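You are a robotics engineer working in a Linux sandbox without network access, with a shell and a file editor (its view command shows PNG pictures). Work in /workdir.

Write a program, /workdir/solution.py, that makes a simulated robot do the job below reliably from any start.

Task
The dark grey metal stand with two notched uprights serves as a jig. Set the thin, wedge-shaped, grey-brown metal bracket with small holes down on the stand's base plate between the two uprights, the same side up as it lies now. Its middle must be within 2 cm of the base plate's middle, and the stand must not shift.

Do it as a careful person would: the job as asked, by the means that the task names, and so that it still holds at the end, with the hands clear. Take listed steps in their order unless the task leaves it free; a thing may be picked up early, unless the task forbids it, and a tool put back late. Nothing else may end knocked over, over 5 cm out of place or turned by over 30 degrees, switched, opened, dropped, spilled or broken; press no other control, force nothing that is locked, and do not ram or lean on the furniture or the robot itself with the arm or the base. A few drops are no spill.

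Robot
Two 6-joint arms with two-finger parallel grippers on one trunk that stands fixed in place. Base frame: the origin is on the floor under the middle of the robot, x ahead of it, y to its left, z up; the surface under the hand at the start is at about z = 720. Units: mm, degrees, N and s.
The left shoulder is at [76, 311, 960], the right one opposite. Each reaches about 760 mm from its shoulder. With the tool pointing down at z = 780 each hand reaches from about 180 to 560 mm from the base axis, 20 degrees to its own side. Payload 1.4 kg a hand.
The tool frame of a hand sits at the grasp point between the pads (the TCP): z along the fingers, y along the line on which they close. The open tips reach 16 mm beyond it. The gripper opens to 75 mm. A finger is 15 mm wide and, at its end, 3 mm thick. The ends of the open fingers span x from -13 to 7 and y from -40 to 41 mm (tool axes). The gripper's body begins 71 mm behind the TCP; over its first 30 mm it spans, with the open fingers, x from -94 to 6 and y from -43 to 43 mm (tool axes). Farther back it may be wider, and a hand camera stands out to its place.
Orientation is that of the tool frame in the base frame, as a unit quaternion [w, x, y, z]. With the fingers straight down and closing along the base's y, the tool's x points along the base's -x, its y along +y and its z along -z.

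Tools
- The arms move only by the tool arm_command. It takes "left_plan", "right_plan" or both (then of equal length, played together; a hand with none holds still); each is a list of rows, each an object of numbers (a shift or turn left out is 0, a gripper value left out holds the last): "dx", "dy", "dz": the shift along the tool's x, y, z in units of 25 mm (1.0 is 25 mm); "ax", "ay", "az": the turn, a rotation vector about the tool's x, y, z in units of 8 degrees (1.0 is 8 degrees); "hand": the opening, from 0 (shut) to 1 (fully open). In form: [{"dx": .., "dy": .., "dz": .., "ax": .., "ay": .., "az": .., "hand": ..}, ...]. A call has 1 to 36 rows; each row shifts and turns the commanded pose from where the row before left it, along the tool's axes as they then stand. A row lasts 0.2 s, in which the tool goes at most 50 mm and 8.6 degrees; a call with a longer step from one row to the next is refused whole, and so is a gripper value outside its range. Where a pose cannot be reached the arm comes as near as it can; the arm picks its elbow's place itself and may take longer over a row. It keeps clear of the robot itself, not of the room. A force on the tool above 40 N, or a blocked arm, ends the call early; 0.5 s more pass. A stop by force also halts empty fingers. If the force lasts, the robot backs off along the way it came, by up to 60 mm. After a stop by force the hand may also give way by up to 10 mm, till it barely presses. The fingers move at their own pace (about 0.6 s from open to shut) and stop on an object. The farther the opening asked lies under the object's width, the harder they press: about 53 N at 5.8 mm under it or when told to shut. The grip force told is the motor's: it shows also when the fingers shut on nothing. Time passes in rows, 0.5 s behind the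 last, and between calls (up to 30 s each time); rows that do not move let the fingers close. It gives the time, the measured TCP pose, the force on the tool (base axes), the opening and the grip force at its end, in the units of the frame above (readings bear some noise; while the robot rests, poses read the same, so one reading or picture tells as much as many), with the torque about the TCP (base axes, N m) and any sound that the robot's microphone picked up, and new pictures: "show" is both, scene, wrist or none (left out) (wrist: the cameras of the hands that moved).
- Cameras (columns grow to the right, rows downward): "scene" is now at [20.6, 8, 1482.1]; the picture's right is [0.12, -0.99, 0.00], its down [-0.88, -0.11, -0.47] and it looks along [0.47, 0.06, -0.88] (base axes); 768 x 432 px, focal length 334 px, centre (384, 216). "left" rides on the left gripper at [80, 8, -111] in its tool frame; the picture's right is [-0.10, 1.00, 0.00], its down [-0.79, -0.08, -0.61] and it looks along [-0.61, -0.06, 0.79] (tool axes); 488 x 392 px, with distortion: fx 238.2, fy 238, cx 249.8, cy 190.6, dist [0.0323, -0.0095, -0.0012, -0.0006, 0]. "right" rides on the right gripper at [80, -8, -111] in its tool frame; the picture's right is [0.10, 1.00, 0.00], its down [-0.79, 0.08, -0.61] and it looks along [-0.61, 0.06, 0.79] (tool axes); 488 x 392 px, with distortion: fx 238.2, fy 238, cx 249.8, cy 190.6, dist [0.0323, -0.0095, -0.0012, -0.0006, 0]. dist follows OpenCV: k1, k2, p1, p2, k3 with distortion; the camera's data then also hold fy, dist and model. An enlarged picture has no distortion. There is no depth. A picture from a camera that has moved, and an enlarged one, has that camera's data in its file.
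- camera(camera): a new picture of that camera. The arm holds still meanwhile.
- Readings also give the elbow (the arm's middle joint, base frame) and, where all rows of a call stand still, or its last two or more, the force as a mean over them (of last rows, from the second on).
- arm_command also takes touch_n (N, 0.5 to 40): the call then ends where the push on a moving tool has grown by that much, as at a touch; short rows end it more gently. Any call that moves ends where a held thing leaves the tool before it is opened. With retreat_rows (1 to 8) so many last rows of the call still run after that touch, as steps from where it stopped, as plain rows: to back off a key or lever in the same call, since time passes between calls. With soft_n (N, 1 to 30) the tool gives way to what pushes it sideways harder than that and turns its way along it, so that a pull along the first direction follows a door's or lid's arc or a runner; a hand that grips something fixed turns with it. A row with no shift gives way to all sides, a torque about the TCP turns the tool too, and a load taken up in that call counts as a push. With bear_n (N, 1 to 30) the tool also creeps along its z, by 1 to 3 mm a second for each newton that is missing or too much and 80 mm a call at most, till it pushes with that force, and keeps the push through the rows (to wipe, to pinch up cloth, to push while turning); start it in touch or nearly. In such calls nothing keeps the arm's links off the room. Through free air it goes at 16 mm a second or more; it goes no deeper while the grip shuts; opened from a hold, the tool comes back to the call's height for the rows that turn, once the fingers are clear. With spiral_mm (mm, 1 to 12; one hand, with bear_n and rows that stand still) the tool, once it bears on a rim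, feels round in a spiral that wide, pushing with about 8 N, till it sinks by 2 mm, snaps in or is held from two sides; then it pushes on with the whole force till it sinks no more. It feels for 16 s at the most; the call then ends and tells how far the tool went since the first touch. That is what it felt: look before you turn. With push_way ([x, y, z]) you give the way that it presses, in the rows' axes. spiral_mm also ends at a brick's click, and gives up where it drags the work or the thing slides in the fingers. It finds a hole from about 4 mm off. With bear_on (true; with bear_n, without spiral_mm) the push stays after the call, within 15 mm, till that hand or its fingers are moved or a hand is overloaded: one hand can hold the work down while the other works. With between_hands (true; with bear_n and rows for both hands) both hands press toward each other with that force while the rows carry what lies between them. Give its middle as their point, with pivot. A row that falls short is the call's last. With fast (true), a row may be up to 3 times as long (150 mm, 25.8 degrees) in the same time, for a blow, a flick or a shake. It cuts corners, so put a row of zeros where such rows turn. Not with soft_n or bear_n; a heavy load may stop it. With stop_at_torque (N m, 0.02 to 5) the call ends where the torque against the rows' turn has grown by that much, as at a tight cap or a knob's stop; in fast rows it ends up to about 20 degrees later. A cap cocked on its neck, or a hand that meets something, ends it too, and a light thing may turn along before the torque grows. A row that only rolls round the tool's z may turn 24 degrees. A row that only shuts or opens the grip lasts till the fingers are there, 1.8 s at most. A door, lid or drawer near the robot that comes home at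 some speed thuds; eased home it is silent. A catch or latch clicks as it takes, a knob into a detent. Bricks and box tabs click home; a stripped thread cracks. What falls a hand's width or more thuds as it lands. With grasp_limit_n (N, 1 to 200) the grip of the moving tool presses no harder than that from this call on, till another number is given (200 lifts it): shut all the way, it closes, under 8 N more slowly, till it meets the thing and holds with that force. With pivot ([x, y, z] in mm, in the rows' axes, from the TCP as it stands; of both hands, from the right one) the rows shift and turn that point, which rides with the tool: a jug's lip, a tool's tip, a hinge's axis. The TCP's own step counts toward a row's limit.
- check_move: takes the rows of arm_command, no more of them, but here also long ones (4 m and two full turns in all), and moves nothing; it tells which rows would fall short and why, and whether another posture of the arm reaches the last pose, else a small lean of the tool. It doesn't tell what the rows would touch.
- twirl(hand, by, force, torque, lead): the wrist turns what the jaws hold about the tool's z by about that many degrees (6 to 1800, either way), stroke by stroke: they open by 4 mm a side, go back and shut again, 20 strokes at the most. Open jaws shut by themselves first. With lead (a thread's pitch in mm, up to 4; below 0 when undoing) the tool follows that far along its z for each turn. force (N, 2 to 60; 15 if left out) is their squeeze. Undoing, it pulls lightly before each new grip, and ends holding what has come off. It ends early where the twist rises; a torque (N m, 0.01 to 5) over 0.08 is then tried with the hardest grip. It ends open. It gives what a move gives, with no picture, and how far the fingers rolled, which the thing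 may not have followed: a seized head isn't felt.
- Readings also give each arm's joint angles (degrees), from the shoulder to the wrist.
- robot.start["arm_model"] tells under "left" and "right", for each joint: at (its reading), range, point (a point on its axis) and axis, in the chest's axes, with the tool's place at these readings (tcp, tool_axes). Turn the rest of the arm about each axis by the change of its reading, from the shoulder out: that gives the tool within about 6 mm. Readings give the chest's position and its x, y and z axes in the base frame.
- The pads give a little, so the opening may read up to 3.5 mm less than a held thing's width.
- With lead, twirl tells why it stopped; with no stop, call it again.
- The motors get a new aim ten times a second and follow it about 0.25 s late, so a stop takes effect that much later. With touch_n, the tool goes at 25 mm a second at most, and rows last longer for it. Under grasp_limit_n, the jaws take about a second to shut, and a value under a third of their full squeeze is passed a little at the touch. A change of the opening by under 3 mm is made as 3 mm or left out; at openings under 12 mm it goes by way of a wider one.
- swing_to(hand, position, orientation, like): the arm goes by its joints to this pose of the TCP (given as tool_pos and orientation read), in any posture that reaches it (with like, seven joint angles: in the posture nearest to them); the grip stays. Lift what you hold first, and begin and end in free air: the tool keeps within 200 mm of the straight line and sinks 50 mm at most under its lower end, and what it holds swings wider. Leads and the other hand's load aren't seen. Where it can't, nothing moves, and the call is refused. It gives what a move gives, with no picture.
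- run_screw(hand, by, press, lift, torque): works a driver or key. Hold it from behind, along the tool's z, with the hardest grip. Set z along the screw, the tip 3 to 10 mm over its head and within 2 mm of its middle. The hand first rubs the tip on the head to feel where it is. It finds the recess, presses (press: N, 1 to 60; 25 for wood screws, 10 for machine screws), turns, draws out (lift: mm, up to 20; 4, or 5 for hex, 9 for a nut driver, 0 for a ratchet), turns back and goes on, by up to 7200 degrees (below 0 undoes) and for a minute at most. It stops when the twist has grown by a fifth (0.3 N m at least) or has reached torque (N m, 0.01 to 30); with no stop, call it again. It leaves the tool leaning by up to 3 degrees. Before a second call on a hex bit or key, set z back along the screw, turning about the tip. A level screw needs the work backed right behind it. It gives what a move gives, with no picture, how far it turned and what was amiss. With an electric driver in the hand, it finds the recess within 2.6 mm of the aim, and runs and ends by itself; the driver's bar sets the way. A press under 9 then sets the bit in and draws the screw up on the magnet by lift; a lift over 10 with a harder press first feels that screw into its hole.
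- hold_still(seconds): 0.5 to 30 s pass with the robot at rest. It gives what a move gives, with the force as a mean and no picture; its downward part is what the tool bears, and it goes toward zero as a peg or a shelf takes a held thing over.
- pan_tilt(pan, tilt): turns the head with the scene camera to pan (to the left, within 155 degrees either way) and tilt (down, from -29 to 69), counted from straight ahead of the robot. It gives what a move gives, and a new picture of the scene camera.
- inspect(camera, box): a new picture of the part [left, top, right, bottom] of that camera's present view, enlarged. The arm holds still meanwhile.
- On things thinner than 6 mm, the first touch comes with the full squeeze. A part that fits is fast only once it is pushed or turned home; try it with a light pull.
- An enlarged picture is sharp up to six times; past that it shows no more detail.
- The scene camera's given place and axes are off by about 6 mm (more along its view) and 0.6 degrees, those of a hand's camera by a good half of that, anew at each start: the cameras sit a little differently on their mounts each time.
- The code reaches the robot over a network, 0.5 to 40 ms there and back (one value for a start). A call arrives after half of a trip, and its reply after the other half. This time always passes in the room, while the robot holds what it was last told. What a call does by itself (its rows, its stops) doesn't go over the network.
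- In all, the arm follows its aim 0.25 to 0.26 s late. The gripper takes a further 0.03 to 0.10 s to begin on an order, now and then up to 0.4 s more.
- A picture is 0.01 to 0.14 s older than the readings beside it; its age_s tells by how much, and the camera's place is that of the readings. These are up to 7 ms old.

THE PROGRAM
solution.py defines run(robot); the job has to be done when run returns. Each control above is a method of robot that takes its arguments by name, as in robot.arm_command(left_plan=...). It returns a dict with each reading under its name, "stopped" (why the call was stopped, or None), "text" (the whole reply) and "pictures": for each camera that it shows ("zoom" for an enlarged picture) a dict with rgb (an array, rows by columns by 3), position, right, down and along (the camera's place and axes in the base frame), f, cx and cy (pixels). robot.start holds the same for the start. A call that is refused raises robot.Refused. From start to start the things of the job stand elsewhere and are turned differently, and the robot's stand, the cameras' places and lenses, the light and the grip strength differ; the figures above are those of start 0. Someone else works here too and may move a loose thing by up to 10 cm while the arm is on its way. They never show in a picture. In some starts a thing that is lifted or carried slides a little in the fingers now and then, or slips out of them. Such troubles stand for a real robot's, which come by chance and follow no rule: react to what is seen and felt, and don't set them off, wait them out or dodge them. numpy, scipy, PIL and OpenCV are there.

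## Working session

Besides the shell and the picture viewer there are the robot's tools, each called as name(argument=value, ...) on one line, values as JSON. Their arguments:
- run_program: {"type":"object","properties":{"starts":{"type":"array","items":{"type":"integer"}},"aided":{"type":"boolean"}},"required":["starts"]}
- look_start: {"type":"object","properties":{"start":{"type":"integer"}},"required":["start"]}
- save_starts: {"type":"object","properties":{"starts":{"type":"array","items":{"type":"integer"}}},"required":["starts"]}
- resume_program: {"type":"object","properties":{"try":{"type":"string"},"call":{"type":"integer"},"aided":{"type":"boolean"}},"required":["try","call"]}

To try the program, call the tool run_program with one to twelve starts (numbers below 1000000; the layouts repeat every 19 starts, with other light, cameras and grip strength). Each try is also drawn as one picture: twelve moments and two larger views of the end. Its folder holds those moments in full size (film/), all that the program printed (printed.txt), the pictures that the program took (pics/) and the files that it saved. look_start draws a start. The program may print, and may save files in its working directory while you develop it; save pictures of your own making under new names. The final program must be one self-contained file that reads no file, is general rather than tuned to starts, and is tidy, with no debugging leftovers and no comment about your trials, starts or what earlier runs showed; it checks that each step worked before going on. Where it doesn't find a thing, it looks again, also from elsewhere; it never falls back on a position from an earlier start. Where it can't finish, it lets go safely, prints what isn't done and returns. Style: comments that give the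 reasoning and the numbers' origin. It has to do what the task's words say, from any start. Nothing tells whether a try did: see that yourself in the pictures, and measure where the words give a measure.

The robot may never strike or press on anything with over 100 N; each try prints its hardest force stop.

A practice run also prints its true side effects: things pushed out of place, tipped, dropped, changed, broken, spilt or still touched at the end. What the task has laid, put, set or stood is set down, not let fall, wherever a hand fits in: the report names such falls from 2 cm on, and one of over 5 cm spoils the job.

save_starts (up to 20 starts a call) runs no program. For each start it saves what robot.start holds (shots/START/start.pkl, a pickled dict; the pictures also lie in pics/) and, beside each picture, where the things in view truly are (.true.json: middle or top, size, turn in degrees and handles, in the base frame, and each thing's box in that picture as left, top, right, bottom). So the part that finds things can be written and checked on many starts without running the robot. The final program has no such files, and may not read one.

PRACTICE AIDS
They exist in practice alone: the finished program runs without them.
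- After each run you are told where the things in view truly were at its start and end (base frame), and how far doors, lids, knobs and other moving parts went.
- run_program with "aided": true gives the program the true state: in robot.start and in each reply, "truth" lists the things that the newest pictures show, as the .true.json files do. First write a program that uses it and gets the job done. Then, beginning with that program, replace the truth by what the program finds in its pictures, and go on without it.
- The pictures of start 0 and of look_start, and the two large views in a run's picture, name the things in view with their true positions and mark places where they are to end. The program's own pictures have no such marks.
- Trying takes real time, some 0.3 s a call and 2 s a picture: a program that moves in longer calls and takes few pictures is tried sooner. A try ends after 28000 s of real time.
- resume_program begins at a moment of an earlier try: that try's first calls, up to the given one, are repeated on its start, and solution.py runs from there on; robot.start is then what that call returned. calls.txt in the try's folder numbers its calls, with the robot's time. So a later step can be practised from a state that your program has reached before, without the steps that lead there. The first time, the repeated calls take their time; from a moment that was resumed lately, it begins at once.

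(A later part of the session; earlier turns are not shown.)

run_program(starts=[664301,636731,84494,944268,775542,935267,862260,549626,368240,416796,710842,971261])

```text
start 664301: the program ran to its end; ended at 35 s after 39 calls; force stops 0; side effects: none; picture: runs/033_start664301/film.png
truly, at the start (base frame, mm): bent shield plate middle [490.0, -5.0, 722.0], turned -135.0 degrees; soldering iron rest middle [321.0, -154.0, 753.0], turned -45.0 degrees; solder sucker plunger middle [447.0, -295.0, 730.0], slid to -0.0 (shut 0.0, open 36.0); solder sucker release button middle [483.0, -259.0, 743.0], slid to -0.0 (shut 0.0, open 3.0); red meter probe middle [387.0, -378.0, 727.0], turned -135.0 degrees; blue solder sucker middle [524.0, -218.0, 730.0], turned -135.0 degrees; black meter probe middle [415.0, -406.0, 727.0], turned -135.0 degrees; block battery middle [608.0, -240.0, 744.0], turned -125.0 degrees; red test lead middle [438.0, -472.0, 725.0]; black test lead middle [474.0, -489.0, 724.0]; small flux brush middle [619.0, -97.0, 724.0], turned -133.0 degrees; teal multimeter middle [615.0, -375.0, 741.0], turned -135.0 degrees; flux tin lid middle [658.0, -134.0, 739.0], turned -135.0 degrees; tin of flux paste middle [658.0, -134.0, 730.0], turned -135.0 degrees; reel of solder wire middle [705.0, -264.0, 737.0], turned -135.0 degrees
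truly, at the end (base frame, mm): bent shield plate middle [319.0, -154.0, 730.0], turned -135.0 degrees; soldering iron rest middle [321.0, -154.0, 753.0], turned -45.0 degrees; red meter probe middle [387.0, -378.0, 727.0], turned -135.0 degrees; black meter probe middle [415.0, -406.0, 727.0], turned -135.0 degrees; solder sucker plunger middle [447.0, -295.0, 730.0], slid to -0.0 (shut 0.0, open 36.0); red test lead middle [438.0, -472.0, 725.0]; black test lead middle [474.0, -489.0, 724.0]; blue solder sucker middle [524.0, -218.0, 730.0], turned -135.0 degrees; multimeter dial middle [607.0, -367.0, 757.0], turned to 0.0 degrees (shut 0.0, open 180.0); teal multimeter middle [615.0, -375.0, 741.0], turned -135.0 degrees; block battery middle [608.0, -240.0, 744.0], turned -125.0 degrees
truly, parts that move: solder sucker plunger slides from 0 (shut) to 36 (open) mm: -0 at the start, -0 to -0 on the way, -0 at the end; solder sucker release button slides from 0 (shut) to 3 (open) mm: -0 at the start, -0 to -0 on the way, -0 at the end; multimeter dial turns from 0 (shut) to 180 (open) degrees: 0 at the start, 0 to 0 on the way, 0 at the end; red strip switch turns from -12 (shut) to 12 (open) degrees: -12 at the start, -12 to -12 on the way, -12 at the end
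Done: the bracket lies on the base plate, 2 mm from its middle.

start 636731: the program ran to its end; ended at 54 s after 56 calls; force stops 0; side effects: none; picture: runs/033_start636731/film.png
truly, at the start (base frame, mm): bent shield plate middle [596.0, 111.0, 722.0], turned -135.0 degrees; soldering iron rest middle [598.0, -93.0, 753.0], turned -45.0 degrees
truly, at the end (base frame, mm): bent shield plate middle [602.0, -95.0, 730.0], turned -133.0 degrees; soldering iron rest middle [598.0, -93.0, 753.0], turned -45.0 degrees; red meter probe middle [528.0, -378.0, 727.0], turned -135.0 degrees; black meter probe middle [556.0, -406.0, 727.0], turned -135.0 degrees; solder sucker plunger middle [588.0, -295.0, 730.0], slid to -0.0 (shut 0.0, open 36.0); red test lead middle [579.0, -472.0, 725.0]
truly, parts that move: solder sucker plunger slides from 0 (shut) to 36 (open) mm: -0 at the start, -0 to -0 on the way, -0 at the end; solder sucker release button slides from 0 (shut) to 3 (open) mm: -0 at the start, -0 to -0 on the way, -0 at the end; multimeter dial turns from 0 (shut) to 180 (open) degrees: 0 at the start, 0 to 0 on the way, 0 at the end
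Done: the bracket lies on the base plate, 7 mm from its middle.

start 84494: the program ran to its end; ended at 74 s after 73 calls; force stops 0; side effects: none; picture: runs/033_start84494/film.png
truly, at the start (base frame, mm): bent shield plate middle [657.0, 114.0, 722.0], turned -135.0 degrees; soldering iron rest middle [361.0, -144.0, 753.0], turned -45.0 degrees; solder sucker release button middle [518.0, -295.0, 743.0], slid to -0.0 (shut 0.0, open 3.0); solder sucker plunger middle [482.0, -331.0, 730.0], slid to -0.0 (shut 0.0, open 36.0); blue solder sucker middle [560.0, -253.0, 730.0], turned -135.0 degrees; red meter probe middle [422.0, -413.0, 727.0], turned -135.0 degrees; block battery middle [643.0, -276.0, 744.0], turned -125.0 degrees; small flux brush middle [655.0, -132.0, 724.0], turned -133.0 degrees; black meter probe middle [450.0, -441.0, 727.0], turned -135.0 degrees; flux tin lid middle [693.0, -170.0, 739.0], turned -135.0 degrees; tin of flux paste middle [693.0, -170.0, 730.0], turned -135.0 degrees; multimeter dial middle [643.0, -402.0, 757.0], turned to 0.0 degrees (shut 0.0, open 180.0); red test lead middle [473.0, -507.0, 725.0]; teal multimeter middle [651.0, -410.0, 741.0], turned -135.0 degrees
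truly, at the end (base frame, mm): bent shield plate middle [360.0, -145.0, 730.0], turned -132.0 degrees; soldering iron rest middle [361.0, -144.0, 753.0], turned -45.0 degrees; red meter probe middle [422.0, -413.0, 727.0], turned -135.0 degrees; black meter probe middle [450.0, -441.0, 727.0], turned -135.0 degrees; solder sucker plunger middle [482.0, -331.0, 730.0], slid to -0.0 (shut 0.0, open 36.0); red test lead middle [473.0, -507.0, 725.0]; blue solder sucker middle [560.0, -253.0, 730.0], turned -135.0 degrees; black test lead middle [509.0, -525.0, 724.0]
truly, parts that move: solder sucker release button slides from 0 (shut) to 3 (open) mm: -0 at the start, -0 to -0 on the way, -0 at the end; solder sucker plunger slides from 0 (shut) to 36 (open) mm: -0 at the start, -0 to -0 on the way, -0 at the end; multimeter dial turns from 0 (shut) to 180 (open) degrees: 0 at the start, 0 to 0 on the way, 0 at the end; red strip switch turns from -12 (shut) to 12 (open) degrees: -12 at the start, -12 to -12 on the way, -12 at the end
Looking again: the bracket lies 26 mm from where it was thought to be.
Done: the bracket lies on the base plate, 2 mm from its middle.

start 944268: the program ran to its end; ended at 37 s after 41 calls; force stops 0; side effects: none; picture: runs/033_start944268/film.png
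truly, at the start (base frame, mm): bent shield plate middle [523.0, 100.0, 722.0], turned -135.0 degrees; soldering iron rest middle [473.0, -196.0, 753.0], turned -45.0 degrees; solder sucker plunger middle [518.0, -295.0, 730.0], slid to -0.0 (shut 0.0, open 36.0); solder sucker release button middle [554.0, -259.0, 743.0], slid to -0.0 (shut 0.0, open 3.0); red meter probe middle [457.0, -378.0, 727.0], turned -135.0 degrees; blue solder sucker middle [595.0, -218.0, 730.0], turned -135.0 degrees; black meter probe middle [485.0, -406.0, 727.0], turned -135.0 degrees; red test lead middle [509.0, -472.0, 725.0]; block battery middle [679.0, -240.0, 744.0], turned -125.0 degrees; black test lead middle [545.0, -489.0, 724.0]; multimeter dial middle [678.0, -367.0, 757.0], turned to 0.0 degrees (shut 0.0, open 180.0); small flux brush middle [690.0, -97.0, 724.0], turned -133.0 degrees; teal multimeter middle [686.0, -375.0, 741.0], turned -135.0 degrees; flux tin lid middle [728.0, -134.0, 739.0], turned -135.0 degrees; tin of flux paste middle [728.0, -134.0, 730.0], turned -135.0 degrees
truly, at the end (base frame, mm): bent shield plate middle [476.0, -197.0, 730.0], turned -134.0 degrees; soldering iron rest middle [473.0, -196.0, 753.0], turned -45.0 degrees; red meter probe middle [457.0, -378.0, 727.0], turned -135.0 degrees; black meter probe middle [485.0, -406.0, 727.0], turned -135.0 degrees; solder sucker plunger middle [518.0, -295.0, 730.0], slid to -0.0 (shut 0.0, open 36.0); red test lead middle [509.0, -472.0, 725.0]; solder sucker release button middle [554.0, -259.0, 743.0], slid to -0.0 (shut 0.0, open 3.0); black test lead middle [545.0, -489.0, 724.0]; blue solder sucker middle [595.0, -218.0, 730.0], turned -135.0 degrees
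truly, parts that move: solder sucker plunger slides from 0 (shut) to 36 (open) mm: -0 at the start, -0 to -0 on the way, -0 at the end; solder sucker release button slides from 0 (shut) to 3 (open) mm: -0 at the start, -0 to -0 on the way, -0 at the end; multimeter dial turns from 0 (shut) to 180 (open) degrees: 0 at the start, 0 to 0 on the way, 0 at the end
Done: the bracket lies on the base plate, 5 mm from its middle.

start 775542: the program ran to its end; ended at 102 s after 99 calls; force stops 0; side effects: none; picture: runs/033_start775542/film.png
truly, at the start (base frame, mm): bent shield plate middle [626.0, 188.0, 722.0], turned -135.0 degrees; soldering iron rest middle [349.0, -160.0, 753.0], turned -45.0 degrees; blue solder sucker middle [560.0, -183.0, 730.0], turned -135.0 degrees; red meter probe middle [422.0, -342.0, 727.0], turned -135.0 degrees; black meter probe middle [450.0, -370.0, 727.0], turned -135.0 degrees; block battery middle [644.0, -205.0, 744.0], turned -125.0 degrees; small flux brush middle [655.0, -61.0, 724.0], turned -133.0 degrees; red test lead middle [473.0, -437.0, 725.0]; flux tin lid middle [693.0, -99.0, 739.0], turned -135.0 degrees; multimeter dial middle [643.0, -332.0, 757.0], turned to 0.0 degrees (shut 0.0, open 180.0); tin of flux paste middle [693.0, -99.0, 730.0], turned -135.0 degrees
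truly, at the end (base frame, mm): bent shield plate middle [352.0, -158.0, 730.0], turned -140.0 degrees; soldering iron rest middle [349.0, -160.0, 753.0], turned -45.0 degrees; red meter probe middle [422.0, -342.0, 727.0], turned -135.0 degrees; black meter probe middle [450.0, -370.0, 727.0], turned -135.0 degrees; solder sucker plunger middle [482.0, -260.0, 730.0], slid to -0.0 (shut 0.0, open 36.0); red test lead middle [473.0, -437.0, 725.0]; black test lead middle [509.0, -454.0, 724.0]; blue solder sucker middle [560.0, -183.0, 730.0], turned -135.0 degrees; multimeter dial middle [643.0, -332.0, 757.0], turned to 0.0 degrees (shut 0.0, open 180.0)
truly, parts that move: multimeter dial turns from 0 (shut) to 180 (open) degrees: 0 at the start, 0 to 0 on the way, 0 at the end; solder sucker plunger slides from 0 (shut) to 36 (open) mm: -0 at the start, -0 to -0 on the way, -0 at the end; solder sucker release button slides from 0 (shut) to 3 (open) mm: -0 at the start, -0 to -0 on the way, -0 at the end; red strip switch turns from -12 (shut) to 12 (open) degrees: -12 at the start, -12 to -12 on the way, -12 at the end
Looking again: the bracket lies 26 mm from where it was thought to be.
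Looking again: the bracket lies 15 mm from where it was thought to be.
Done: the bracket lies on the base plate, 7 mm from its middle.

start 935267: the program ran to its end; ended at 93 s after 98 calls; force stops 0; side effects: none; picture: runs/033_start935267/film.png
truly, at the start (base frame, mm): bent shield plate middle [589.0, 105.0, 722.0], turned -135.0 degrees; soldering iron rest middle [503.0, -258.0, 753.0], turned -45.0 degrees; solder sucker plunger middle [518.0, -366.0, 730.0], slid to -0.0 (shut 0.0, open 36.0); blue solder sucker middle [595.0, -289.0, 730.0], turned -135.0 degrees; red meter probe middle [457.0, -448.0, 727.0], turned -135.0 degrees; black meter probe middle [485.0, -476.0, 727.0], turned -135.0 degrees
truly, at the end (base frame, mm): bent shield plate middle [502.0, -259.0, 730.0], turned -132.0 degrees; soldering iron rest middle [503.0, -258.0, 753.0], turned -45.0 degrees; red meter probe middle [457.0, -448.0, 727.0], turned -135.0 degrees; solder sucker plunger middle [518.0, -366.0, 730.0], slid to -0.0 (shut 0.0, open 36.0); black meter probe middle [485.0, -476.0, 727.0], turned -135.0 degrees; solder sucker release button middle [554.0, -330.0, 743.0], slid to -0.0 (shut 0.0, open 3.0); red test lead middle [509.0, -543.0, 725.0]; blue solder sucker middle [595.0, -289.0, 730.0], turned -135.0 degrees; black test lead middle [545.0, -560.0, 724.0]
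truly, parts that move: solder sucker plunger slides from 0 (shut) to 36 (open) mm: -0 at the start, -0 to -0 on the way, -0 at the end; solder sucker release button slides from 0 (shut) to 3 (open) mm: -0 at the start, -0 to -0 on the way, -0 at the end; red strip switch turns from -12 (shut) to 12 (open) degrees: -12 at the start, -12 to -12 on the way, -12 at the end; multimeter dial turns from 0 (shut) to 180 (open) degrees: 0 at the start, 0 to 0 on the way, 0 at the end
Looking again: the bracket lies 18 mm from where it was thought to be.
Done: the bracket lies on the base plate, 2 mm from its middle.

start 862260: the program ran to its end; ended at 56 s after 58 calls; force stops 0; side effects: none; picture: runs/033_start862260/film.png
truly, at the start (base frame, mm): bent shield plate middle [595.0, 120.0, 722.0], turned -135.0 degrees; soldering iron rest middle [347.0, -156.0, 753.0], turned -45.0 degrees; solder sucker release button middle [518.0, -295.0, 743.0], slid to -0.0 (shut 0.0, open 3.0); solder sucker plunger middle [482.0, -331.0, 730.0], slid to -0.0 (shut 0.0, open 36.0); blue solder sucker middle [560.0, -253.0, 730.0], turned -135.0 degrees; red meter probe middle [422.0, -413.0, 727.0], turned -135.0 degrees; small flux brush middle [655.0, -132.0, 724.0], turned -133.0 degrees; black meter probe middle [450.0, -441.0, 727.0], turned -135.0 degrees; flux tin lid middle [693.0, -170.0, 739.0], turned -135.0 degrees
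truly, at the end (base frame, mm): bent shield plate middle [347.0, -149.0, 730.0], turned -133.0 degrees; soldering iron rest middle [347.0, -156.0, 753.0], turned -45.0 degrees; red meter probe middle [422.0, -413.0, 727.0], turned -135.0 degrees; black meter probe middle [450.0, -441.0, 727.0], turned -135.0 degrees; solder sucker plunger middle [482.0, -331.0, 730.0], slid to -0.0 (shut 0.0, open 36.0); red test lead middle [473.0, -507.0, 725.0]; blue solder sucker middle [560.0, -253.0, 730.0], turned -135.0 degrees; black test lead middle [509.0, -524.0, 724.0]; multimeter dial middle [643.0, -402.0, 757.0], turned to 0.0 degrees (shut 0.0, open 180.0)
truly, parts that move: solder sucker release button slides from 0 (shut) to 3 (open) mm: -0 at the start, -0 to -0 on the way, -0 at the end; solder sucker plunger slides from 0 (shut) to 36 (open) mm: -0 at the start, -0 to -0 on the way, -0 at the end; multimeter dial turns from 0 (shut) to 180 (open) degrees: 0 at the start, 0 to 0 on the way, 0 at the end; red strip switch turns from -12 (shut) to 12 (open) degrees: -12 at the start, -12 to -12 on the way, -12 at the end
Done: the bracket lies on the base plate, 10 mm from its middle.

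start 549626: the program ran to its end; ended at 35 s after 39 calls; force stops 0; side effects: none; picture: runs/033_start549626/film.png
truly, at the start (base frame, mm): bent shield plate middle [465.0, -30.0, 722.0], turned -135.0 degrees; soldering iron rest middle [381.0, -170.0, 753.0], turned -45.0 degrees; solder sucker plunger middle [482.0, -331.0, 730.0], slid to -0.0 (shut 0.0, open 36.0); solder sucker release button middle [518.0, -295.0, 743.0], slid to -0.0 (shut 0.0, open 3.0); red meter probe middle [422.0, -413.0, 727.0], turned -135.0 degrees; blue solder sucker middle [560.0, -253.0, 730.0], turned -135.0 degrees; black meter probe middle [450.0, -441.0, 727.0], turned -135.0 degrees; block battery middle [643.0, -276.0, 744.0], turned -125.0 degrees; red test lead middle [473.0, -507.0, 725.0]; multimeter dial middle [643.0, -402.0, 757.0], turned to 0.0 degrees (shut 0.0, open 180.0); small flux brush middle [655.0, -132.0, 724.0], turned -133.0 degrees
truly, at the end (base frame, mm): bent shield plate middle [379.0, -171.0, 730.0], turned -133.0 degrees; soldering iron rest middle [381.0, -170.0, 753.0], turned -45.0 degrees; red meter probe middle [422.0, -413.0, 727.0], turned -135.0 degrees; black meter probe middle [450.0, -441.0, 727.0], turned -135.0 degrees; solder sucker plunger middle [482.0, -331.0, 730.0], slid to -0.0 (shut 0.0, open 36.0); solder sucker release button middle [518.0, -295.0, 743.0], slid to -0.0 (shut 0.0, open 3.0); red test lead middle [473.0, -507.0, 725.0]; blue solder sucker middle [560.0, -253.0, 730.0], turned -135.0 degrees; black test lead middle [509.0, -525.0, 724.0]; multimeter dial middle [643.0, -402.0, 757.0], turned to 0.0 degrees (shut 0.0, open 180.0)
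truly, parts that move: solder sucker plunger slides from 0 (shut) to 36 (open) mm: -0 at the start, -0 to -0 on the way, -0 at the end; solder sucker release button slides from 0 (shut) to 3 (open) mm: -0 at the start, -0 to -0 on the way, -0 at the end; multimeter dial turns from 0 (shut) to 180 (open) degrees: 0 at the start, 0 to 0 on the way, 0 at the end
Done: the bracket lies on the base plate, 2 mm from its middle.

start 368240: the program ran to its end; ended at 62 s after 62 calls; force stops 0; side effects: none; picture: runs/033_start368240/film.png
truly, at the start (base frame, mm): bent shield plate middle [657.0, 114.0, 722.0], turned -135.0 degrees; soldering iron rest middle [361.0, -144.0, 753.0], turned -45.0 degrees; solder sucker release button middle [518.0, -295.0, 743.0], slid to -0.0 (shut 0.0, open 3.0); solder sucker plunger middle [482.0, -331.0, 730.0], slid to -0.0 (shut 0.0, open 36.0); blue solder sucker middle [560.0, -253.0, 730.0], turned -135.0 degrees; red meter probe middle [422.0, -413.0, 727.0], turned -135.0 degrees; black meter probe middle [450.0, -441.0, 727.0], turned -135.0 degrees; block battery middle [644.0, -276.0, 744.0], turned -125.0 degrees; small flux brush middle [655.0, -132.0, 724.0], turned -133.0 degrees
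truly, at the end (base frame, mm): bent shield plate middle [359.0, -139.0, 730.0], turned -133.0 degrees; soldering iron rest middle [361.0, -144.0, 753.0], turned -45.0 degrees; red meter probe middle [422.0, -413.0, 727.0], turned -135.0 degrees; black meter probe middle [450.0, -441.0, 727.0], turned -135.0 degrees; solder sucker plunger middle [482.0, -331.0, 730.0], slid to -0.0 (shut 0.0, open 36.0); red test lead middle [473.0, -507.0, 725.0]; blue solder sucker middle [560.0, -253.0, 730.0], turned -135.0 degrees; black test lead middle [509.0, -524.0, 724.0]; multimeter dial middle [643.0, -402.0, 757.0], turned to 0.0 degrees (shut 0.0, open 180.0)
truly, parts that move: solder sucker release button slides from 0 (shut) to 3 (open) mm: -0 at the start, -0 to -0 on the way, -0 at the end; solder sucker plunger slides from 0 (shut) to 36 (open) mm: -0 at the start, -0 to -0 on the way, -0 at the end; multimeter dial turns from 0 (shut) to 180 (open) degrees: 0 at the start, 0 to 0 on the way, 0 at the end; red strip switch turns from -12 (shut) to 12 (open) degrees: -12 at the start, -12 to -12 on the way, -12 at the end
Done: the bracket lies on the base plate, 7 mm from its middle.

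start 416796: the program ran to its end; ended at 58 s after 61 calls; force stops 0; side effects: none; picture: runs/033_start416796/film.png
truly, at the start (base frame, mm): bent shield plate middle [600.0, 97.0, 722.0], turned -135.0 degrees; soldering iron rest middle [387.0, -124.0, 753.0], turned -45.0 degrees; solder sucker plunger middle [518.0, -295.0, 730.0], slid to -0.0 (shut 0.0, open 36.0); blue solder sucker middle [595.0, -218.0, 730.0], turned -135.0 degrees; red meter probe middle [457.0, -378.0, 727.0], turned -135.0 degrees; black meter probe middle [485.0, -406.0, 727.0], turned -135.0 degrees; block battery middle [679.0, -240.0, 744.0], turned -125.0 degrees; small flux brush middle [690.0, -97.0, 724.0], turned -133.0 degrees; flux tin lid middle [728.0, -134.0, 739.0], turned -135.0 degrees; tin of flux paste middle [728.0, -134.0, 730.0], turned -135.0 degrees; red test lead middle [509.0, -472.0, 725.0]; multimeter dial middle [678.0, -367.0, 757.0], turned to 0.0 degrees (shut 0.0, open 180.0); teal multimeter middle [686.0, -375.0, 741.0], turned -135.0 degrees; black test lead middle [545.0, -489.0, 724.0]
truly, at the end (base frame, mm): bent shield plate middle [383.0, -121.0, 730.0], turned -130.0 degrees; soldering iron rest middle [387.0, -124.0, 753.0], turned -45.0 degrees; red meter probe middle [457.0, -378.0, 727.0], turned -135.0 degrees; black meter probe middle [485.0, -406.0, 727.0], turned -135.0 degrees; solder sucker plunger middle [518.0, -295.0, 730.0], slid to -0.0 (shut 0.0, open 36.0); red test lead middle [509.0, -472.0, 725.0]; black test lead middle [545.0, -489.0, 724.0]; blue solder sucker middle [595.0, -218.0, 730.0], turned -135.0 degrees
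truly, parts that move: solder sucker plunger slides from 0 (shut) to 36 (open) mm: -0 at the start, -0 to -0 on the way, -0 at the end; multimeter dial turns from 0 (shut) to 180 (open) degrees: 0 at the start, 0 to 0 on the way, 0 at the end; solder sucker release button slides from 0 (shut) to 3 (open) mm: -0 at the start, -0 to -0 on the way, -0 at the end
Done: the bracket lies on the base plate, 7 mm from its middle.

start 710842: the program ran to its end; ended at 38 s after 41 calls; force stops 0; side effects: none; picture: runs/033_start710842/film.png
truly, at the start (base frame, mm): bent shield plate middle [503.0, 66.0, 722.0], turned -135.0 degrees; soldering iron rest middle [464.0, -119.0, 753.0], turned -45.0 degrees; red meter probe middle [493.0, -342.0, 727.0], turned -135.0 degrees; blue solder sucker middle [630.0, -183.0, 730.0], turned -135.0 degrees; black meter probe middle [521.0, -370.0, 727.0], turned -135.0 degrees; block battery middle [714.0, -205.0, 744.0], turned -125.0 degrees; red test lead middle [544.0, -437.0, 725.0]; small flux brush middle [726.0, -61.0, 724.0], turned -133.0 degrees; multimeter dial middle [713.0, -332.0, 757.0], turned to 0.0 degrees (shut 0.0, open 180.0); black test lead middle [580.0, -454.0, 724.0]; flux tin lid middle [764.0, -99.0, 739.0], turned -135.0 degrees; tin of flux paste middle [764.0, -99.0, 730.0], turned -135.0 degrees
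truly, at the end (base frame, mm): bent shield plate middle [468.0, -119.0, 730.0], turned -134.0 degrees; soldering iron rest middle [464.0, -119.0, 753.0], turned -45.0 degrees; red meter probe middle [493.0, -342.0, 727.0], turned -135.0 degrees; black meter probe middle [521.0, -370.0, 727.0], turned -135.0 degrees; solder sucker plunger middle [553.0, -260.0, 730.0], slid to -0.0 (shut 0.0, open 36.0); red test lead middle [544.0, -437.0, 725.0]; black test lead middle [580.0, -454.0, 724.0]
truly, parts that move: multimeter dial turns from 0 (shut) to 180 (open) degrees: 0 at the start, 0 to 0 on the way, 0 at the end; solder sucker plunger slides from 0 (shut) to 36 (open) mm: -0 at the start, -0 to -0 on the way, -0 at the end; solder sucker release button slides from 0 (shut) to 3 (open) mm: -0 at the start, -0 to -0 on the way, -0 at the end
Done: the bracket lies on the base plate, 7 mm from its middle.

start 971261: the program ran to its end; ended at 63 s after 63 calls; force stops 0; side effects: none; picture: runs/033_start971261/film.png
truly, at the start (base frame, mm): bent shield plate middle [626.0, 188.0, 722.0], turned -135.0 degrees; soldering iron rest middle [349.0, -160.0, 753.0], turned -45.0 degrees; solder sucker plunger middle [482.0, -260.0, 730.0], slid to -0.0 (shut 0.0, open 36.0); red meter probe middle [422.0, -342.0, 727.0], turned -135.0 degrees; blue solder sucker middle [560.0, -183.0, 730.0], turned -135.0 degrees; black meter probe middle [450.0, -370.0, 727.0], turned -135.0 degrees; block battery middle [644.0, -205.0, 744.0], turned -125.0 degrees; red test lead middle [473.0, -437.0, 725.0]; small flux brush middle [655.0, -61.0, 724.0], turned -133.0 degrees; multimeter dial middle [643.0, -332.0, 757.0], turned to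 0.0 degrees (shut 0.0, open 180.0)
truly, at the end (base frame, mm): bent shield plate middle [352.0, -159.0, 730.0], turned -140.0 degrees; soldering iron rest middle [349.0, -160.0, 753.0], turned -45.0 degrees; red meter probe middle [422.0, -342.0, 727.0], turned -135.0 degrees; black meter probe middle [450.0, -370.0, 727.0], turned -135.0 degrees; solder sucker plunger middle [482.0, -260.0, 730.0], slid to -0.0 (shut 0.0, open 36.0); red test lead middle [473.0, -437.0, 725.0]; black test lead middle [509.0, -454.0, 724.0]; blue solder sucker middle [560.0, -183.0, 730.0], turned -135.0 degrees; multimeter dial middle [643.0, -332.0, 757.0], turned to 0.0 degrees (shut 0.0, open 180.0)
truly, parts that move: solder sucker plunger slides from 0 (shut) to 36 (open) mm: -0 at the start, -0 to -0 on the way, -0 at the end; multimeter dial turns from 0 (shut) to 180 (open) degrees: 0 at the start, 0 to 0 on the way, 0 at the end; solder sucker release button slides from 0 (shut) to 3 (open) mm: -0 at the start, -0 to -0 on the way, -0 at the end; red strip switch turns from -12 (shut) to 12 (open) degrees: -12 at the start, -12 to -12 on the way, -12 at the end
Done: the bracket lies on the base plate, 5 mm from its middle.
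```

run_program(starts=[867422,324833,165006,88750,416610,373196,284673,101468,952667,474559,172373,832750])

```text
start 867422: the program ran to its end; ended at 72 s after 70 calls; force stops 0; side effects: none; picture: runs/034_start867422/film.png
truly, at the start (base frame, mm): bent shield plate middle [628.0, 93.0, 722.0], turned -135.0 degrees; soldering iron rest middle [501.0, -98.0, 753.0], turned -45.0 degrees; solder sucker plunger middle [553.0, -331.0, 730.0], slid to -0.0 (shut 0.0, open 36.0); red meter probe middle [493.0, -413.0, 727.0], turned -135.0 degrees; blue solder sucker middle [630.0, -253.0, 730.0], turned -135.0 degrees; black meter probe middle [521.0, -441.0, 727.0], turned -135.0 degrees
truly, at the end (base frame, mm): bent shield plate middle [504.0, -96.0, 730.0], turned -134.0 degrees; soldering iron rest middle [501.0, -98.0, 753.0], turned -45.0 degrees; red meter probe middle [493.0, -413.0, 727.0], turned -135.0 degrees; black meter probe middle [521.0, -441.0, 727.0], turned -135.0 degrees; solder sucker plunger middle [553.0, -331.0, 730.0], slid to -0.0 (shut 0.0, open 36.0); red test lead middle [544.0, -507.0, 725.0]; blue solder sucker middle [630.0, -253.0, 730.0], turned -135.0 degrees
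truly, parts that move: solder sucker plunger slides from 0 (shut) to 36 (open) mm: -0 at the start, -0 to -0 on the way, -0 at the end; solder sucker release button slides from 0 (shut) to 3 (open) mm: -0 at the start, -0 to -0 on the way, -0 at the end; multimeter dial turns from 0 (shut) to 180 (open) degrees: 0 at the start, 0 to 0 on the way, 0 at the end
Looking again: the bracket lies 16 mm from where it was thought to be.
Done: the bracket lies on the base plate, 7 mm from its middle.

start 324833: the program ran to its end; ended at 53 s after 57 calls; force stops 0; side effects: none; picture: runs/034_start324833/film.png
truly, at the start (base frame, mm): bent shield plate middle [571.0, 49.0, 722.0], turned -135.0 degrees; soldering iron rest middle [373.0, -226.0, 753.0], turned -45.0 degrees; solder sucker plunger middle [482.0, -331.0, 730.0], slid to -0.0 (shut 0.0, open 36.0); solder sucker release button middle [518.0, -295.0, 743.0], slid to -0.0 (shut 0.0, open 3.0); red meter probe middle [422.0, -413.0, 727.0], turned -135.0 degrees; blue solder sucker middle [560.0, -253.0, 730.0], turned -135.0 degrees; black meter probe middle [450.0, -441.0, 727.0], turned -135.0 degrees; block battery middle [643.0, -276.0, 744.0], turned -125.0 degrees; red test lead middle [473.0, -507.0, 725.0]; small flux brush middle [655.0, -132.0, 724.0], turned -133.0 degrees; multimeter dial middle [643.0, -402.0, 757.0], turned to 0.0 degrees (shut 0.0, open 180.0); flux tin lid middle [693.0, -170.0, 739.0], turned -135.0 degrees; black test lead middle [509.0, -525.0, 724.0]; tin of flux paste middle [693.0, -170.0, 730.0], turned -135.0 degrees; teal multimeter middle [651.0, -410.0, 741.0], turned -135.0 degrees
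truly, at the end (base frame, mm): bent shield plate middle [380.0, -224.0, 730.0], turned -133.0 degrees; soldering iron rest middle [373.0, -226.0, 753.0], turned -45.0 degrees; red meter probe middle [422.0, -413.0, 727.0], turned -135.0 degrees; black meter probe middle [450.0, -441.0, 727.0], turned -135.0 degrees; solder sucker plunger middle [482.0, -331.0, 730.0], slid to -0.0 (shut 0.0, open 36.0); red test lead middle [473.0, -507.0, 725.0]; blue solder sucker middle [560.0, -253.0, 730.0], turned -135.0 degrees; black test lead middle [509.0, -525.0, 724.0]
truly, parts that move: solder sucker plunger slides from 0 (shut) to 36 (open) mm: -0 at the start, -0 to -0 on the way, -0 at the end; solder sucker release button slides from 0 (shut) to 3 (open) mm: -0 at the start, -0 to -0 on the way, -0 at the end; multimeter dial turns from 0 (shut) to 180 (open) degrees: 0 at the start, 0 to 0 on the way, 0 at the end; red strip switch turns from -12 (shut) to 12 (open) degrees: -12 at the start, -12 to -12 on the way, -12 at the end
Done: the bracket lies on the base plate, 10 mm from its middle.

start 165006: the program ran to its end; ended at 35 s after 40 calls; force stops 0; side effects: none; picture: runs/034_start165006/film.png
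truly, at the start (base frame, mm): bent shield plate middle [602.0, -110.0, 722.0], turned -135.0 degrees; soldering iron rest middle [495.0, -85.0, 753.0], turned -45.0 degrees; solder sucker plunger middle [553.0, -331.0, 730.0], slid to -0.0 (shut 0.0, open 36.0); red meter probe middle [493.0, -413.0, 727.0], turned -135.0 degrees; blue solder sucker middle [630.0, -253.0, 730.0], turned -135.0 degrees; black meter probe middle [521.0, -441.0, 727.0], turned -135.0 degrees; block battery middle [714.0, -276.0, 744.0], turned -125.0 degrees
truly, at the end (base frame, mm): bent shield plate middle [492.0, -87.0, 730.0], turned -133.0 degrees; soldering iron rest middle [495.0, -85.0, 753.0], turned -45.0 degrees; red meter probe middle [493.0, -413.0, 727.0], turned -135.0 degrees; black meter probe middle [521.0, -441.0, 727.0], turned -135.0 degrees; solder sucker plunger middle [553.0, -331.0, 730.0], slid to -0.0 (shut 0.0, open 36.0); red test lead middle [544.0, -507.0, 725.0]; blue solder sucker middle [630.0, -253.0, 730.0], turned -135.0 degrees
truly, parts that move: solder sucker plunger slides from 0 (shut) to 36 (open) mm: -0 at the start, -0 to -0 on the way, -0 at the end; solder sucker release button slides from 0 (shut) to 3 (open) mm: -0 at the start, -0 to -0 on the way, -0 at the end; multimeter dial turns from 0 (shut) to 180 (open) degrees: 0 at the start, 0 to 0 on the way, 0 at the end
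Done: the bracket lies on the base plate, 1 mm from its middle.

start 88750: the program ran to its end; ended at 72 s after 71 calls; force stops 0; side effects: none; picture: runs/034_start88750/film.png
truly, at the start (base frame, mm): bent shield plate middle [657.0, 114.0, 722.0], turned -135.0 degrees; soldering iron rest middle [361.0, -144.0, 753.0], turned -45.0 degrees; solder sucker release button middle [518.0, -295.0, 743.0], slid to -0.0 (shut 0.0, open 3.0); blue solder sucker middle [560.0, -253.0, 730.0], turned -135.0 degrees; solder sucker plunger middle [482.0, -331.0, 730.0], slid to -0.0 (shut 0.0, open 36.0); small flux brush middle [655.0, -132.0, 724.0], turned -133.0 degrees; red meter probe middle [422.0, -413.0, 727.0], turned -135.0 degrees; block battery middle [643.0, -276.0, 744.0], turned -125.0 degrees; flux tin lid middle [693.0, -170.0, 739.0], turned -135.0 degrees; black meter probe middle [450.0, -441.0, 727.0], turned -135.0 degrees; tin of flux paste middle [693.0, -170.0, 730.0], turned -135.0 degrees; multimeter dial middle [643.0, -402.0, 757.0], turned to 0.0 degrees (shut 0.0, open 180.0); teal multimeter middle [651.0, -410.0, 741.0], turned -135.0 degrees; red test lead middle [473.0, -507.0, 725.0]; reel of solder wire middle [741.0, -300.0, 737.0], turned -135.0 degrees
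truly, at the end (base frame, mm): bent shield plate middle [361.0, -143.0, 730.0], turned -133.0 degrees; soldering iron rest middle [361.0, -144.0, 753.0], turned -45.0 degrees; red meter probe middle [422.0, -413.0, 727.0], turned -135.0 degrees; black meter probe middle [450.0, -441.0, 727.0], turned -135.0 degrees; solder sucker plunger middle [482.0, -331.0, 730.0], slid to -0.0 (shut 0.0, open 36.0); red test lead middle [473.0, -507.0, 725.0]; blue solder sucker middle [560.0, -253.0, 730.0], turned -135.0 degrees; black test lead middle [509.0, -525.0, 724.0]; multimeter dial middle [643.0, -402.0, 757.0], turned to 0.0 degrees (shut 0.0, open 180.0)
truly, parts that move: solder sucker release button slides from 0 (shut) to 3 (open) mm: -0 at the start, -0 to -0 on the way, -0 at the end; solder sucker plunger slides from 0 (shut) to 36 (open) mm: -0 at the start, -0 to -0 on the way, -0 at the end; multimeter dial turns from 0 (shut) to 180 (open) degrees: 0 at the start, 0 to 0 on the way, 0 at the end; red strip switch turns from -12 (shut) to 12 (open) degrees: -12 at the start, -12 to -12 on the way, -12 at the end
Looking again: the bracket lies 21 mm from where it was thought to be.
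Done: the bracket lies on the base plate, 4 mm from its middle.

start 416610: the program ran to its end; ended at 37 s after 38 calls; force stops 0; side effects: none; picture: runs/034_start416610/film.png
truly, at the start (base frame, mm): bent shield plate middle [604.0, -10.0, 722.0], turned -135.0 degrees; soldering iron rest middle [522.0, -180.0, 753.0], turned -45.0 degrees; solder sucker release button middle [518.0, -295.0, 743.0], slid to -0.0 (shut 0.0, open 3.0); solder sucker plunger middle [482.0, -331.0, 730.0], slid to -0.0 (shut 0.0, open 36.0); blue solder sucker middle [560.0, -253.0, 730.0], turned -135.0 degrees; red meter probe middle [422.0, -413.0, 727.0], turned -135.0 degrees; black meter probe middle [450.0, -441.0, 727.0], turned -135.0 degrees; block battery middle [643.0, -276.0, 744.0], turned -125.0 degrees; small flux brush middle [655.0, -132.0, 724.0], turned -133.0 degrees; multimeter dial middle [643.0, -402.0, 757.0], turned to 0.0 degrees (shut 0.0, open 180.0); red test lead middle [473.0, -507.0, 725.0]; flux tin lid middle [693.0, -170.0, 739.0], turned -135.0 degrees; tin of flux paste middle [693.0, -170.0, 730.0], turned -135.0 degrees; teal multimeter middle [651.0, -410.0, 741.0], turned -135.0 degrees; black test lead middle [509.0, -525.0, 724.0]; reel of solder wire middle [741.0, -300.0, 737.0], turned -135.0 degrees
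truly, at the end (base frame, mm): bent shield plate middle [523.0, -178.0, 730.0], turned -136.0 degrees; soldering iron rest middle [522.0, -180.0, 753.0], turned -45.0 degrees; red meter probe middle [422.0, -413.0, 727.0], turned -135.0 degrees; black meter probe middle [450.0, -441.0, 727.0], turned -135.0 degrees; solder sucker plunger middle [482.0, -331.0, 730.0], slid to -0.0 (shut 0.0, open 36.0); solder sucker release button middle [518.0, -295.0, 743.0], slid to -0.0 (shut 0.0, open 3.0); red test lead middle [473.0, -507.0, 725.0]; blue solder sucker middle [560.0, -253.0, 730.0], turned -135.0 degrees; black test lead middle [509.0, -525.0, 724.0]; multimeter dial middle [643.0, -402.0, 757.0], turned to 0.0 degrees (shut 0.0, open 180.0)
truly, parts that move: solder sucker release button slides from 0 (shut) to 3 (open) mm: -0 at the start, -0 to -0 on the way, -0 at the end; solder sucker plunger slides from 0 (shut) to 36 (open) mm: -0 at the start, -0 to -0 on the way, -0 at the end; multimeter dial turns from 0 (shut) to 180 (open) degrees: 0 at the start, 0 to 0 on the way, 0 at the end; red strip switch turns from -12 (shut) to 12 (open) degrees: -12 at the start, -12 to -12 on the way, -12 at the end
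Done: the bracket lies on the base plate, 6 mm from its middle.

start 373196: the program ran to its end; ended at 55 s after 58 calls; force stops 0; side effects: none; picture: runs/034_start373196/film.png
truly, at the start (base frame, mm): bent shield plate middle [588.0, -59.0, 722.0], turned -135.0 degrees; soldering iron rest middle [453.0, -179.0, 753.0], turned -45.0 degrees; red meter probe middle [457.0, -378.0, 727.0], turned -135.0 degrees; solder sucker plunger middle [518.0, -295.0, 730.0], slid to -0.0 (shut 0.0, open 36.0); solder sucker release button middle [554.0, -259.0, 743.0], slid to -0.0 (shut 0.0, open 3.0); black meter probe middle [485.0, -406.0, 727.0], turned -135.0 degrees; blue solder sucker middle [595.0, -218.0, 730.0], turned -135.0 degrees; red test lead middle [509.0, -472.0, 725.0]; black test lead middle [545.0, -489.0, 724.0]; block battery middle [679.0, -240.0, 744.0], turned -125.0 degrees; multimeter dial middle [678.0, -367.0, 757.0], turned to 0.0 degrees (shut 0.0, open 180.0); teal multimeter middle [686.0, -375.0, 741.0], turned -135.0 degrees; small flux brush middle [690.0, -97.0, 724.0], turned -133.0 degrees; flux tin lid middle [728.0, -134.0, 739.0], turned -135.0 degrees; tin of flux paste middle [728.0, -134.0, 730.0], turned -135.0 degrees
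truly, at the end (base frame, mm): bent shield plate middle [455.0, -179.0, 730.0], turned -135.0 degrees; soldering iron rest middle [453.0, -179.0, 753.0], turned -45.0 degrees; red meter probe middle [457.0, -378.0, 727.0], turned -135.0 degrees; black meter probe middle [485.0, -406.0, 727.0], turned -135.0 degrees; solder sucker plunger middle [518.0, -295.0, 730.0], slid to -0.0 (shut 0.0, open 36.0); red test lead middle [509.0, -472.0, 725.0]; solder sucker release button middle [554.0, -259.0, 743.0], slid to -0.0 (shut 0.0, open 3.0); black test lead middle [545.0, -489.0, 724.0]; blue solder sucker middle [595.0, -218.0, 730.0], turned -135.0 degrees
truly, parts that move: solder sucker plunger slides from 0 (shut) to 36 (open) mm: -0 at the start, -0 to -0 on the way, -0 at the end; solder sucker release button slides from 0 (shut) to 3 (open) mm: -0 at the start, -0 to -0 on the way, -0 at the end; multimeter dial turns from 0 (shut) to 180 (open) degrees: 0 at the start, 0 to 0 on the way, 0 at the end
Done: the bracket lies on the base plate, 5 mm from its middle.

start 284673: the program ran to its end; ended at 92 s after 96 calls; force stops 0; side effects: none; picture: runs/034_start284673/film.png
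truly, at the start (base frame, mm): bent shield plate middle [628.0, 93.0, 722.0], turned -135.0 degrees; soldering iron rest middle [501.0, -98.0, 753.0], turned -45.0 degrees; solder sucker release button middle [589.0, -295.0, 743.0], slid to -0.0 (shut 0.0, open 3.0); solder sucker plunger middle [553.0, -331.0, 730.0], slid to -0.0 (shut 0.0, open 36.0); blue solder sucker middle [630.0, -253.0, 730.0], turned -135.0 degrees; red meter probe middle [493.0, -413.0, 727.0], turned -135.0 degrees; black meter probe middle [521.0, -441.0, 727.0], turned -135.0 degrees; small flux brush middle [726.0, -132.0, 724.0], turned -133.0 degrees; block battery middle [714.0, -276.0, 744.0], turned -125.0 degrees; flux tin lid middle [764.0, -170.0, 739.0], turned -135.0 degrees; tin of flux paste middle [764.0, -170.0, 730.0], turned -135.0 degrees; red test lead middle [544.0, -507.0, 725.0]
truly, at the end (base frame, mm): bent shield plate middle [498.0, -100.0, 730.0], turned -133.0 degrees; soldering iron rest middle [501.0, -98.0, 753.0], turned -45.0 degrees; red meter probe middle [493.0, -413.0, 727.0], turned -135.0 degrees; black meter probe middle [521.0, -441.0, 727.0], turned -135.0 degrees; solder sucker plunger middle [553.0, -331.0, 730.0], slid to -0.0 (shut 0.0, open 36.0); red test lead middle [544.0, -507.0, 725.0]; blue solder sucker middle [630.0, -253.0, 730.0], turned -135.0 degrees; black test lead middle [580.0, -525.0, 724.0]
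truly, parts that move: solder sucker release button slides from 0 (shut) to 3 (open) mm: -0 at the start, -0 to -0 on the way, -0 at the end; solder sucker plunger slides from 0 (shut) to 36 (open) mm: -0 at the start, -0 to -0 on the way, -0 at the end; multimeter dial turns from 0 (shut) to 180 (open) degrees: 0 at the start, 0 to 0 on the way, 0 at the end
Looking again: the bracket lies 19 mm from where it was thought to be.
Done: the bracket lies on the base plate, 0 mm from its middle.

start 101468: the program ran to its end; ended at 36 s after 41 calls; force stops 0; side effects: none; picture: runs/034_start101468/film.png
truly, at the start (base frame, mm): bent shield plate middle [518.0, -48.0, 722.0], turned -135.0 degrees; soldering iron rest middle [373.0, -23.0, 753.0], turned -45.0 degrees; solder sucker plunger middle [482.0, -260.0, 730.0], slid to -0.0 (shut 0.0, open 36.0); solder sucker release button middle [518.0, -224.0, 743.0], slid to -0.0 (shut 0.0, open 3.0); red meter probe middle [422.0, -342.0, 727.0], turned -135.0 degrees; black meter probe middle [450.0, -370.0, 727.0], turned -135.0 degrees; blue solder sucker middle [560.0, -183.0, 730.0], turned -135.0 degrees; red test lead middle [473.0, -437.0, 725.0]; block battery middle [643.0, -205.0, 744.0], turned -125.0 degrees; black test lead middle [509.0, -454.0, 724.0]; multimeter dial middle [643.0, -332.0, 757.0], turned to 0.0 degrees (shut 0.0, open 180.0); teal multimeter middle [651.0, -339.0, 741.0], turned -135.0 degrees; small flux brush middle [655.0, -61.0, 724.0], turned -133.0 degrees; flux tin lid middle [693.0, -99.0, 739.0], turned -135.0 degrees; tin of flux paste middle [693.0, -99.0, 730.0], turned -135.0 degrees
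truly, at the end (base frame, mm): bent shield plate middle [373.0, -23.0, 730.0], turned -135.0 degrees; soldering iron rest middle [373.0, -23.0, 753.0], turned -45.0 degrees; red meter probe middle [422.0, -342.0, 727.0], turned -135.0 degrees; black meter probe middle [450.0, -370.0, 727.0], turned -135.0 degrees; solder sucker plunger middle [482.0, -260.0, 730.0], slid to -0.0 (shut 0.0, open 36.0); red test lead middle [473.0, -437.0, 725.0]; solder sucker release button middle [518.0, -224.0, 743.0], slid to -0.0 (shut 0.0, open 3.0); black test lead middle [509.0, -454.0, 724.0]; blue solder sucker middle [560.0, -183.0, 730.0], turned -135.0 degrees; multimeter dial middle [643.0, -332.0, 757.0], turned to 0.0 degrees (shut 0.0, open 180.0)
truly, parts that move: solder sucker plunger slides from 0 (shut) to 36 (open) mm: -0 at the start, -0 to -0 on the way, -0 at the end; solder sucker release button slides from 0 (shut) to 3 (open) mm: -0 at the start, -0 to -0 on the way, -0 at the end; multimeter dial turns from 0 (shut) to 180 (open) degrees: 0 at the start, 0 to 0 on the way, 0 at the end
Done: the bracket lies on the base plate, 3 mm from its middle.

start 952667: the program ran to its end; ended at 45 s after 48 calls; force stops 0; side effects: none; picture: runs/034_start952667/film.png
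truly, at the start (base frame, mm): bent shield plate middle [536.0, -48.0, 722.0], turned -135.0 degrees; soldering iron rest middle [281.0, -127.0, 753.0], turned -45.0 degrees; solder sucker plunger middle [447.0, -295.0, 730.0], slid to -0.0 (shut 0.0, open 36.0); solder sucker release button middle [483.0, -259.0, 743.0], slid to -0.0 (shut 0.0, open 3.0); red meter probe middle [387.0, -378.0, 727.0], turned -135.0 degrees; black meter probe middle [415.0, -406.0, 727.0], turned -135.0 degrees; blue solder sucker middle [524.0, -218.0, 730.0], turned -135.0 degrees; red test lead middle [438.0, -472.0, 725.0]; multimeter dial middle [607.0, -367.0, 757.0], turned to 0.0 degrees (shut 0.0, open 180.0); black test lead middle [474.0, -489.0, 724.0]; block battery middle [608.0, -240.0, 744.0], turned -125.0 degrees; teal multimeter middle [615.0, -375.0, 741.0], turned -135.0 degrees; reel of solder wire middle [705.0, -264.0, 737.0], turned -135.0 degrees; flux tin lid middle [658.0, -134.0, 739.0], turned -135.0 degrees; small flux brush middle [619.0, -97.0, 724.0], turned -133.0 degrees; tin of flux paste middle [658.0, -134.0, 730.0], turned -135.0 degrees
truly, at the end (base frame, mm): bent shield plate middle [280.0, -126.0, 730.0], turned -137.0 degrees; soldering iron rest middle [281.0, -127.0, 753.0], turned -45.0 degrees; red meter probe middle [387.0, -378.0, 727.0], turned -135.0 degrees; black meter probe middle [415.0, -406.0, 727.0], turned -135.0 degrees; solder sucker plunger middle [447.0, -295.0, 730.0], slid to -0.0 (shut 0.0, open 36.0); solder sucker release button middle [483.0, -259.0, 743.0], slid to -0.0 (shut 0.0, open 3.0); red test lead middle [438.0, -472.0, 725.0]; black test lead middle [474.0, -489.0, 724.0]; blue solder sucker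 middle [524.0, -218.0, 730.0], turned -135.0 degrees; multimeter dial middle [607.0, -367.0, 757.0], turned to 0.0 degrees (shut 0.0, open 180.0); teal multimeter middle [615.0, -375.0, 741.0], turned -135.0 degrees; block battery middle [608.0, -240.0, 744.0], turned -125.0 degrees
truly, parts that move: solder sucker plunger slides from 0 (shut) to 36 (open) mm: -0 at the start, -0 to -0 on the way, -0 at the end; solder sucker release button slides from 0 (shut) to 3 (open) mm: -0 at the start, -0 to -0 on the way, -0 at the end; multimeter dial turns from 0 (shut) to 180 (open) degrees: 0 at the start, 0 to 0 on the way, 0 at the end; red strip switch turns from -12 (shut) to 12 (open) degrees: -12 at the start, -12 to -12 on the way, -12 at the end
Looking again: the bracket lies 16 mm from where it was thought to be.
Done: the bracket lies on the base plate, 3 mm from its middle.
Not as asked: the stand has shifted by 4 mm since the first look.

start 474559: the program ran to its end; ended at 67 s after 67 calls; force stops 0; side effects: none; picture: runs/034_start474559/film.png
truly, at the start (base frame, mm): bent shield plate middle [628.0, 93.0, 722.0], turned -135.0 degrees; soldering iron rest middle [501.0, -97.0, 753.0], turned -45.0 degrees; red meter probe middle [493.0, -413.0, 727.0], turned -135.0 degrees; blue solder sucker middle [631.0, -253.0, 730.0], turned -135.0 degrees; black meter probe middle [521.0, -441.0, 727.0], turned -135.0 degrees
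truly, at the end (base frame, mm): bent shield plate middle [507.0, -95.0, 730.0], turned -135.0 degrees; soldering iron rest middle [501.0, -97.0, 753.0], turned -45.0 degrees; red meter probe middle [493.0, -413.0, 727.0], turned -135.0 degrees; black meter probe middle [521.0, -441.0, 727.0], turned -135.0 degrees; solder sucker plunger middle [553.0, -331.0, 730.0], slid to -0.0 (shut 0.0, open 36.0); red test lead middle [544.0, -507.0, 725.0]; blue solder sucker middle [631.0, -253.0, 730.0], turned -135.0 degrees; black test lead middle [580.0, -524.0, 724.0]
truly, parts that move: solder sucker plunger slides from 0 (shut) to 36 (open) mm: -0 at the start, -0 to -0 on the way, -0 at the end; solder sucker release button slides from 0 (shut) to 3 (open) mm: -0 at the start, -0 to -0 on the way, -0 at the end; red strip switch turns from -12 (shut) to 12 (open) degrees: -12 at the start, -12 to -12 on the way, -12 at the end; multimeter dial turns from 0 (shut) to 180 (open) degrees: 0 at the start, 0 to 0 on the way, 0 at the end
Looking again: the bracket lies 17 mm from where it was thought to be.
Done: the bracket lies on the base plate, 10 mm from its middle.

start 172373: the program ran to its end; ended at 53 s after 55 calls; force stops 0; side effects: none; picture: runs/034_start172373/film.png
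truly, at the start (base frame, mm): bent shield plate middle [513.0, 88.0, 722.0], turned -135.0 degrees; soldering iron rest middle [477.0, -125.0, 753.0], turned -45.0 degrees; red meter probe middle [457.0, -378.0, 727.0], turned -135.0 degrees; blue solder sucker middle [595.0, -218.0, 730.0], turned -135.0 degrees; black meter probe middle [485.0, -406.0, 727.0], turned -135.0 degrees; block battery middle [679.0, -240.0, 744.0], turned -125.0 degrees; red test lead middle [509.0, -472.0, 725.0]; small flux brush middle [690.0, -97.0, 724.0], turned -133.0 degrees; black test lead middle [545.0, -489.0, 724.0]
truly, at the end (base frame, mm): bent shield plate middle [479.0, -128.0, 730.0], turned -136.0 degrees; soldering iron rest middle [477.0, -125.0, 753.0], turned -45.0 degrees; red meter probe middle [457.0, -378.0, 727.0], turned -135.0 degrees; black meter probe middle [485.0, -406.0, 727.0], turned -135.0 degrees; solder sucker plunger middle [518.0, -295.0, 730.0], slid to -0.0 (shut 0.0, open 36.0); red test lead middle [509.0, -472.0, 725.0]; solder sucker release button middle [554.0, -259.0, 743.0], slid to -0.0 (shut 0.0, open 3.0); black test lead middle [545.0, -489.0, 724.0]; blue solder sucker middle [595.0, -218.0, 730.0], turned -135.0 degrees
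truly, parts that move: solder sucker plunger slides from 0 (shut) to 36 (open) mm: -0 at the start, -0 to -0 on the way, -0 at the end; solder sucker release button slides from 0 (shut) to 3 (open) mm: -0 at the start, -0 to -0 on the way, -0 at the end; multimeter dial turns from 0 (shut) to 180 (open) degrees: 0 at the start, 0 to 0 on the way, 0 at the end
Looking again: the bracket lies 20 mm from where it was thought to be.
Done: the bracket lies on the base plate, 4 mm from its middle.

start 832750: the program ran to its end; ended at 54 s after 56 calls; force stops 0; side effects: none; picture: runs/034_start832750/film.png
truly, at the start (base frame, mm): bent shield plate middle [600.0, 72.0, 722.0], turned -135.0 degrees; soldering iron rest middle [533.0, -130.0, 753.0], turned -45.0 degrees; solder sucker plunger middle [553.0, -331.0, 730.0], slid to -0.0 (shut 0.0, open 36.0); blue solder sucker middle [631.0, -253.0, 730.0], turned -135.0 degrees; red meter probe middle [493.0, -413.0, 727.0], turned -135.0 degrees
truly, at the end (base frame, mm): bent shield plate middle [540.0, -129.0, 730.0], turned -136.0 degrees; soldering iron rest middle [533.0, -130.0, 753.0], turned -45.0 degrees; red meter probe middle [493.0, -413.0, 727.0], turned -135.0 degrees; black meter probe middle [521.0, -441.0, 727.0], turned -135.0 degrees; solder sucker plunger middle [553.0, -331.0, 730.0], slid to -0.0 (shut 0.0, open 36.0); red test lead middle [544.0, -507.0, 725.0]; blue solder sucker middle [631.0, -253.0, 730.0], turned -135.0 degrees
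truly, parts that move: solder sucker plunger slides from 0 (shut) to 36 (open) mm: -0 at the start, -0 to -0 on the way, -0 at the end; solder sucker release button slides from 0 (shut) to 3 (open) mm: -0 at the start, -0 to -0 on the way, -0 at the end; red strip switch turns from -12 (shut) to 12 (open) degrees: -12 at the start, -12 to -12 on the way, -12 at the end; multimeter dial turns from 0 (shut) to 180 (open) degrees: 0 at the start, 0 to 0 on the way, 0 at the end
Done: the bracket lies on the base plate, 10 mm from its middle.
```

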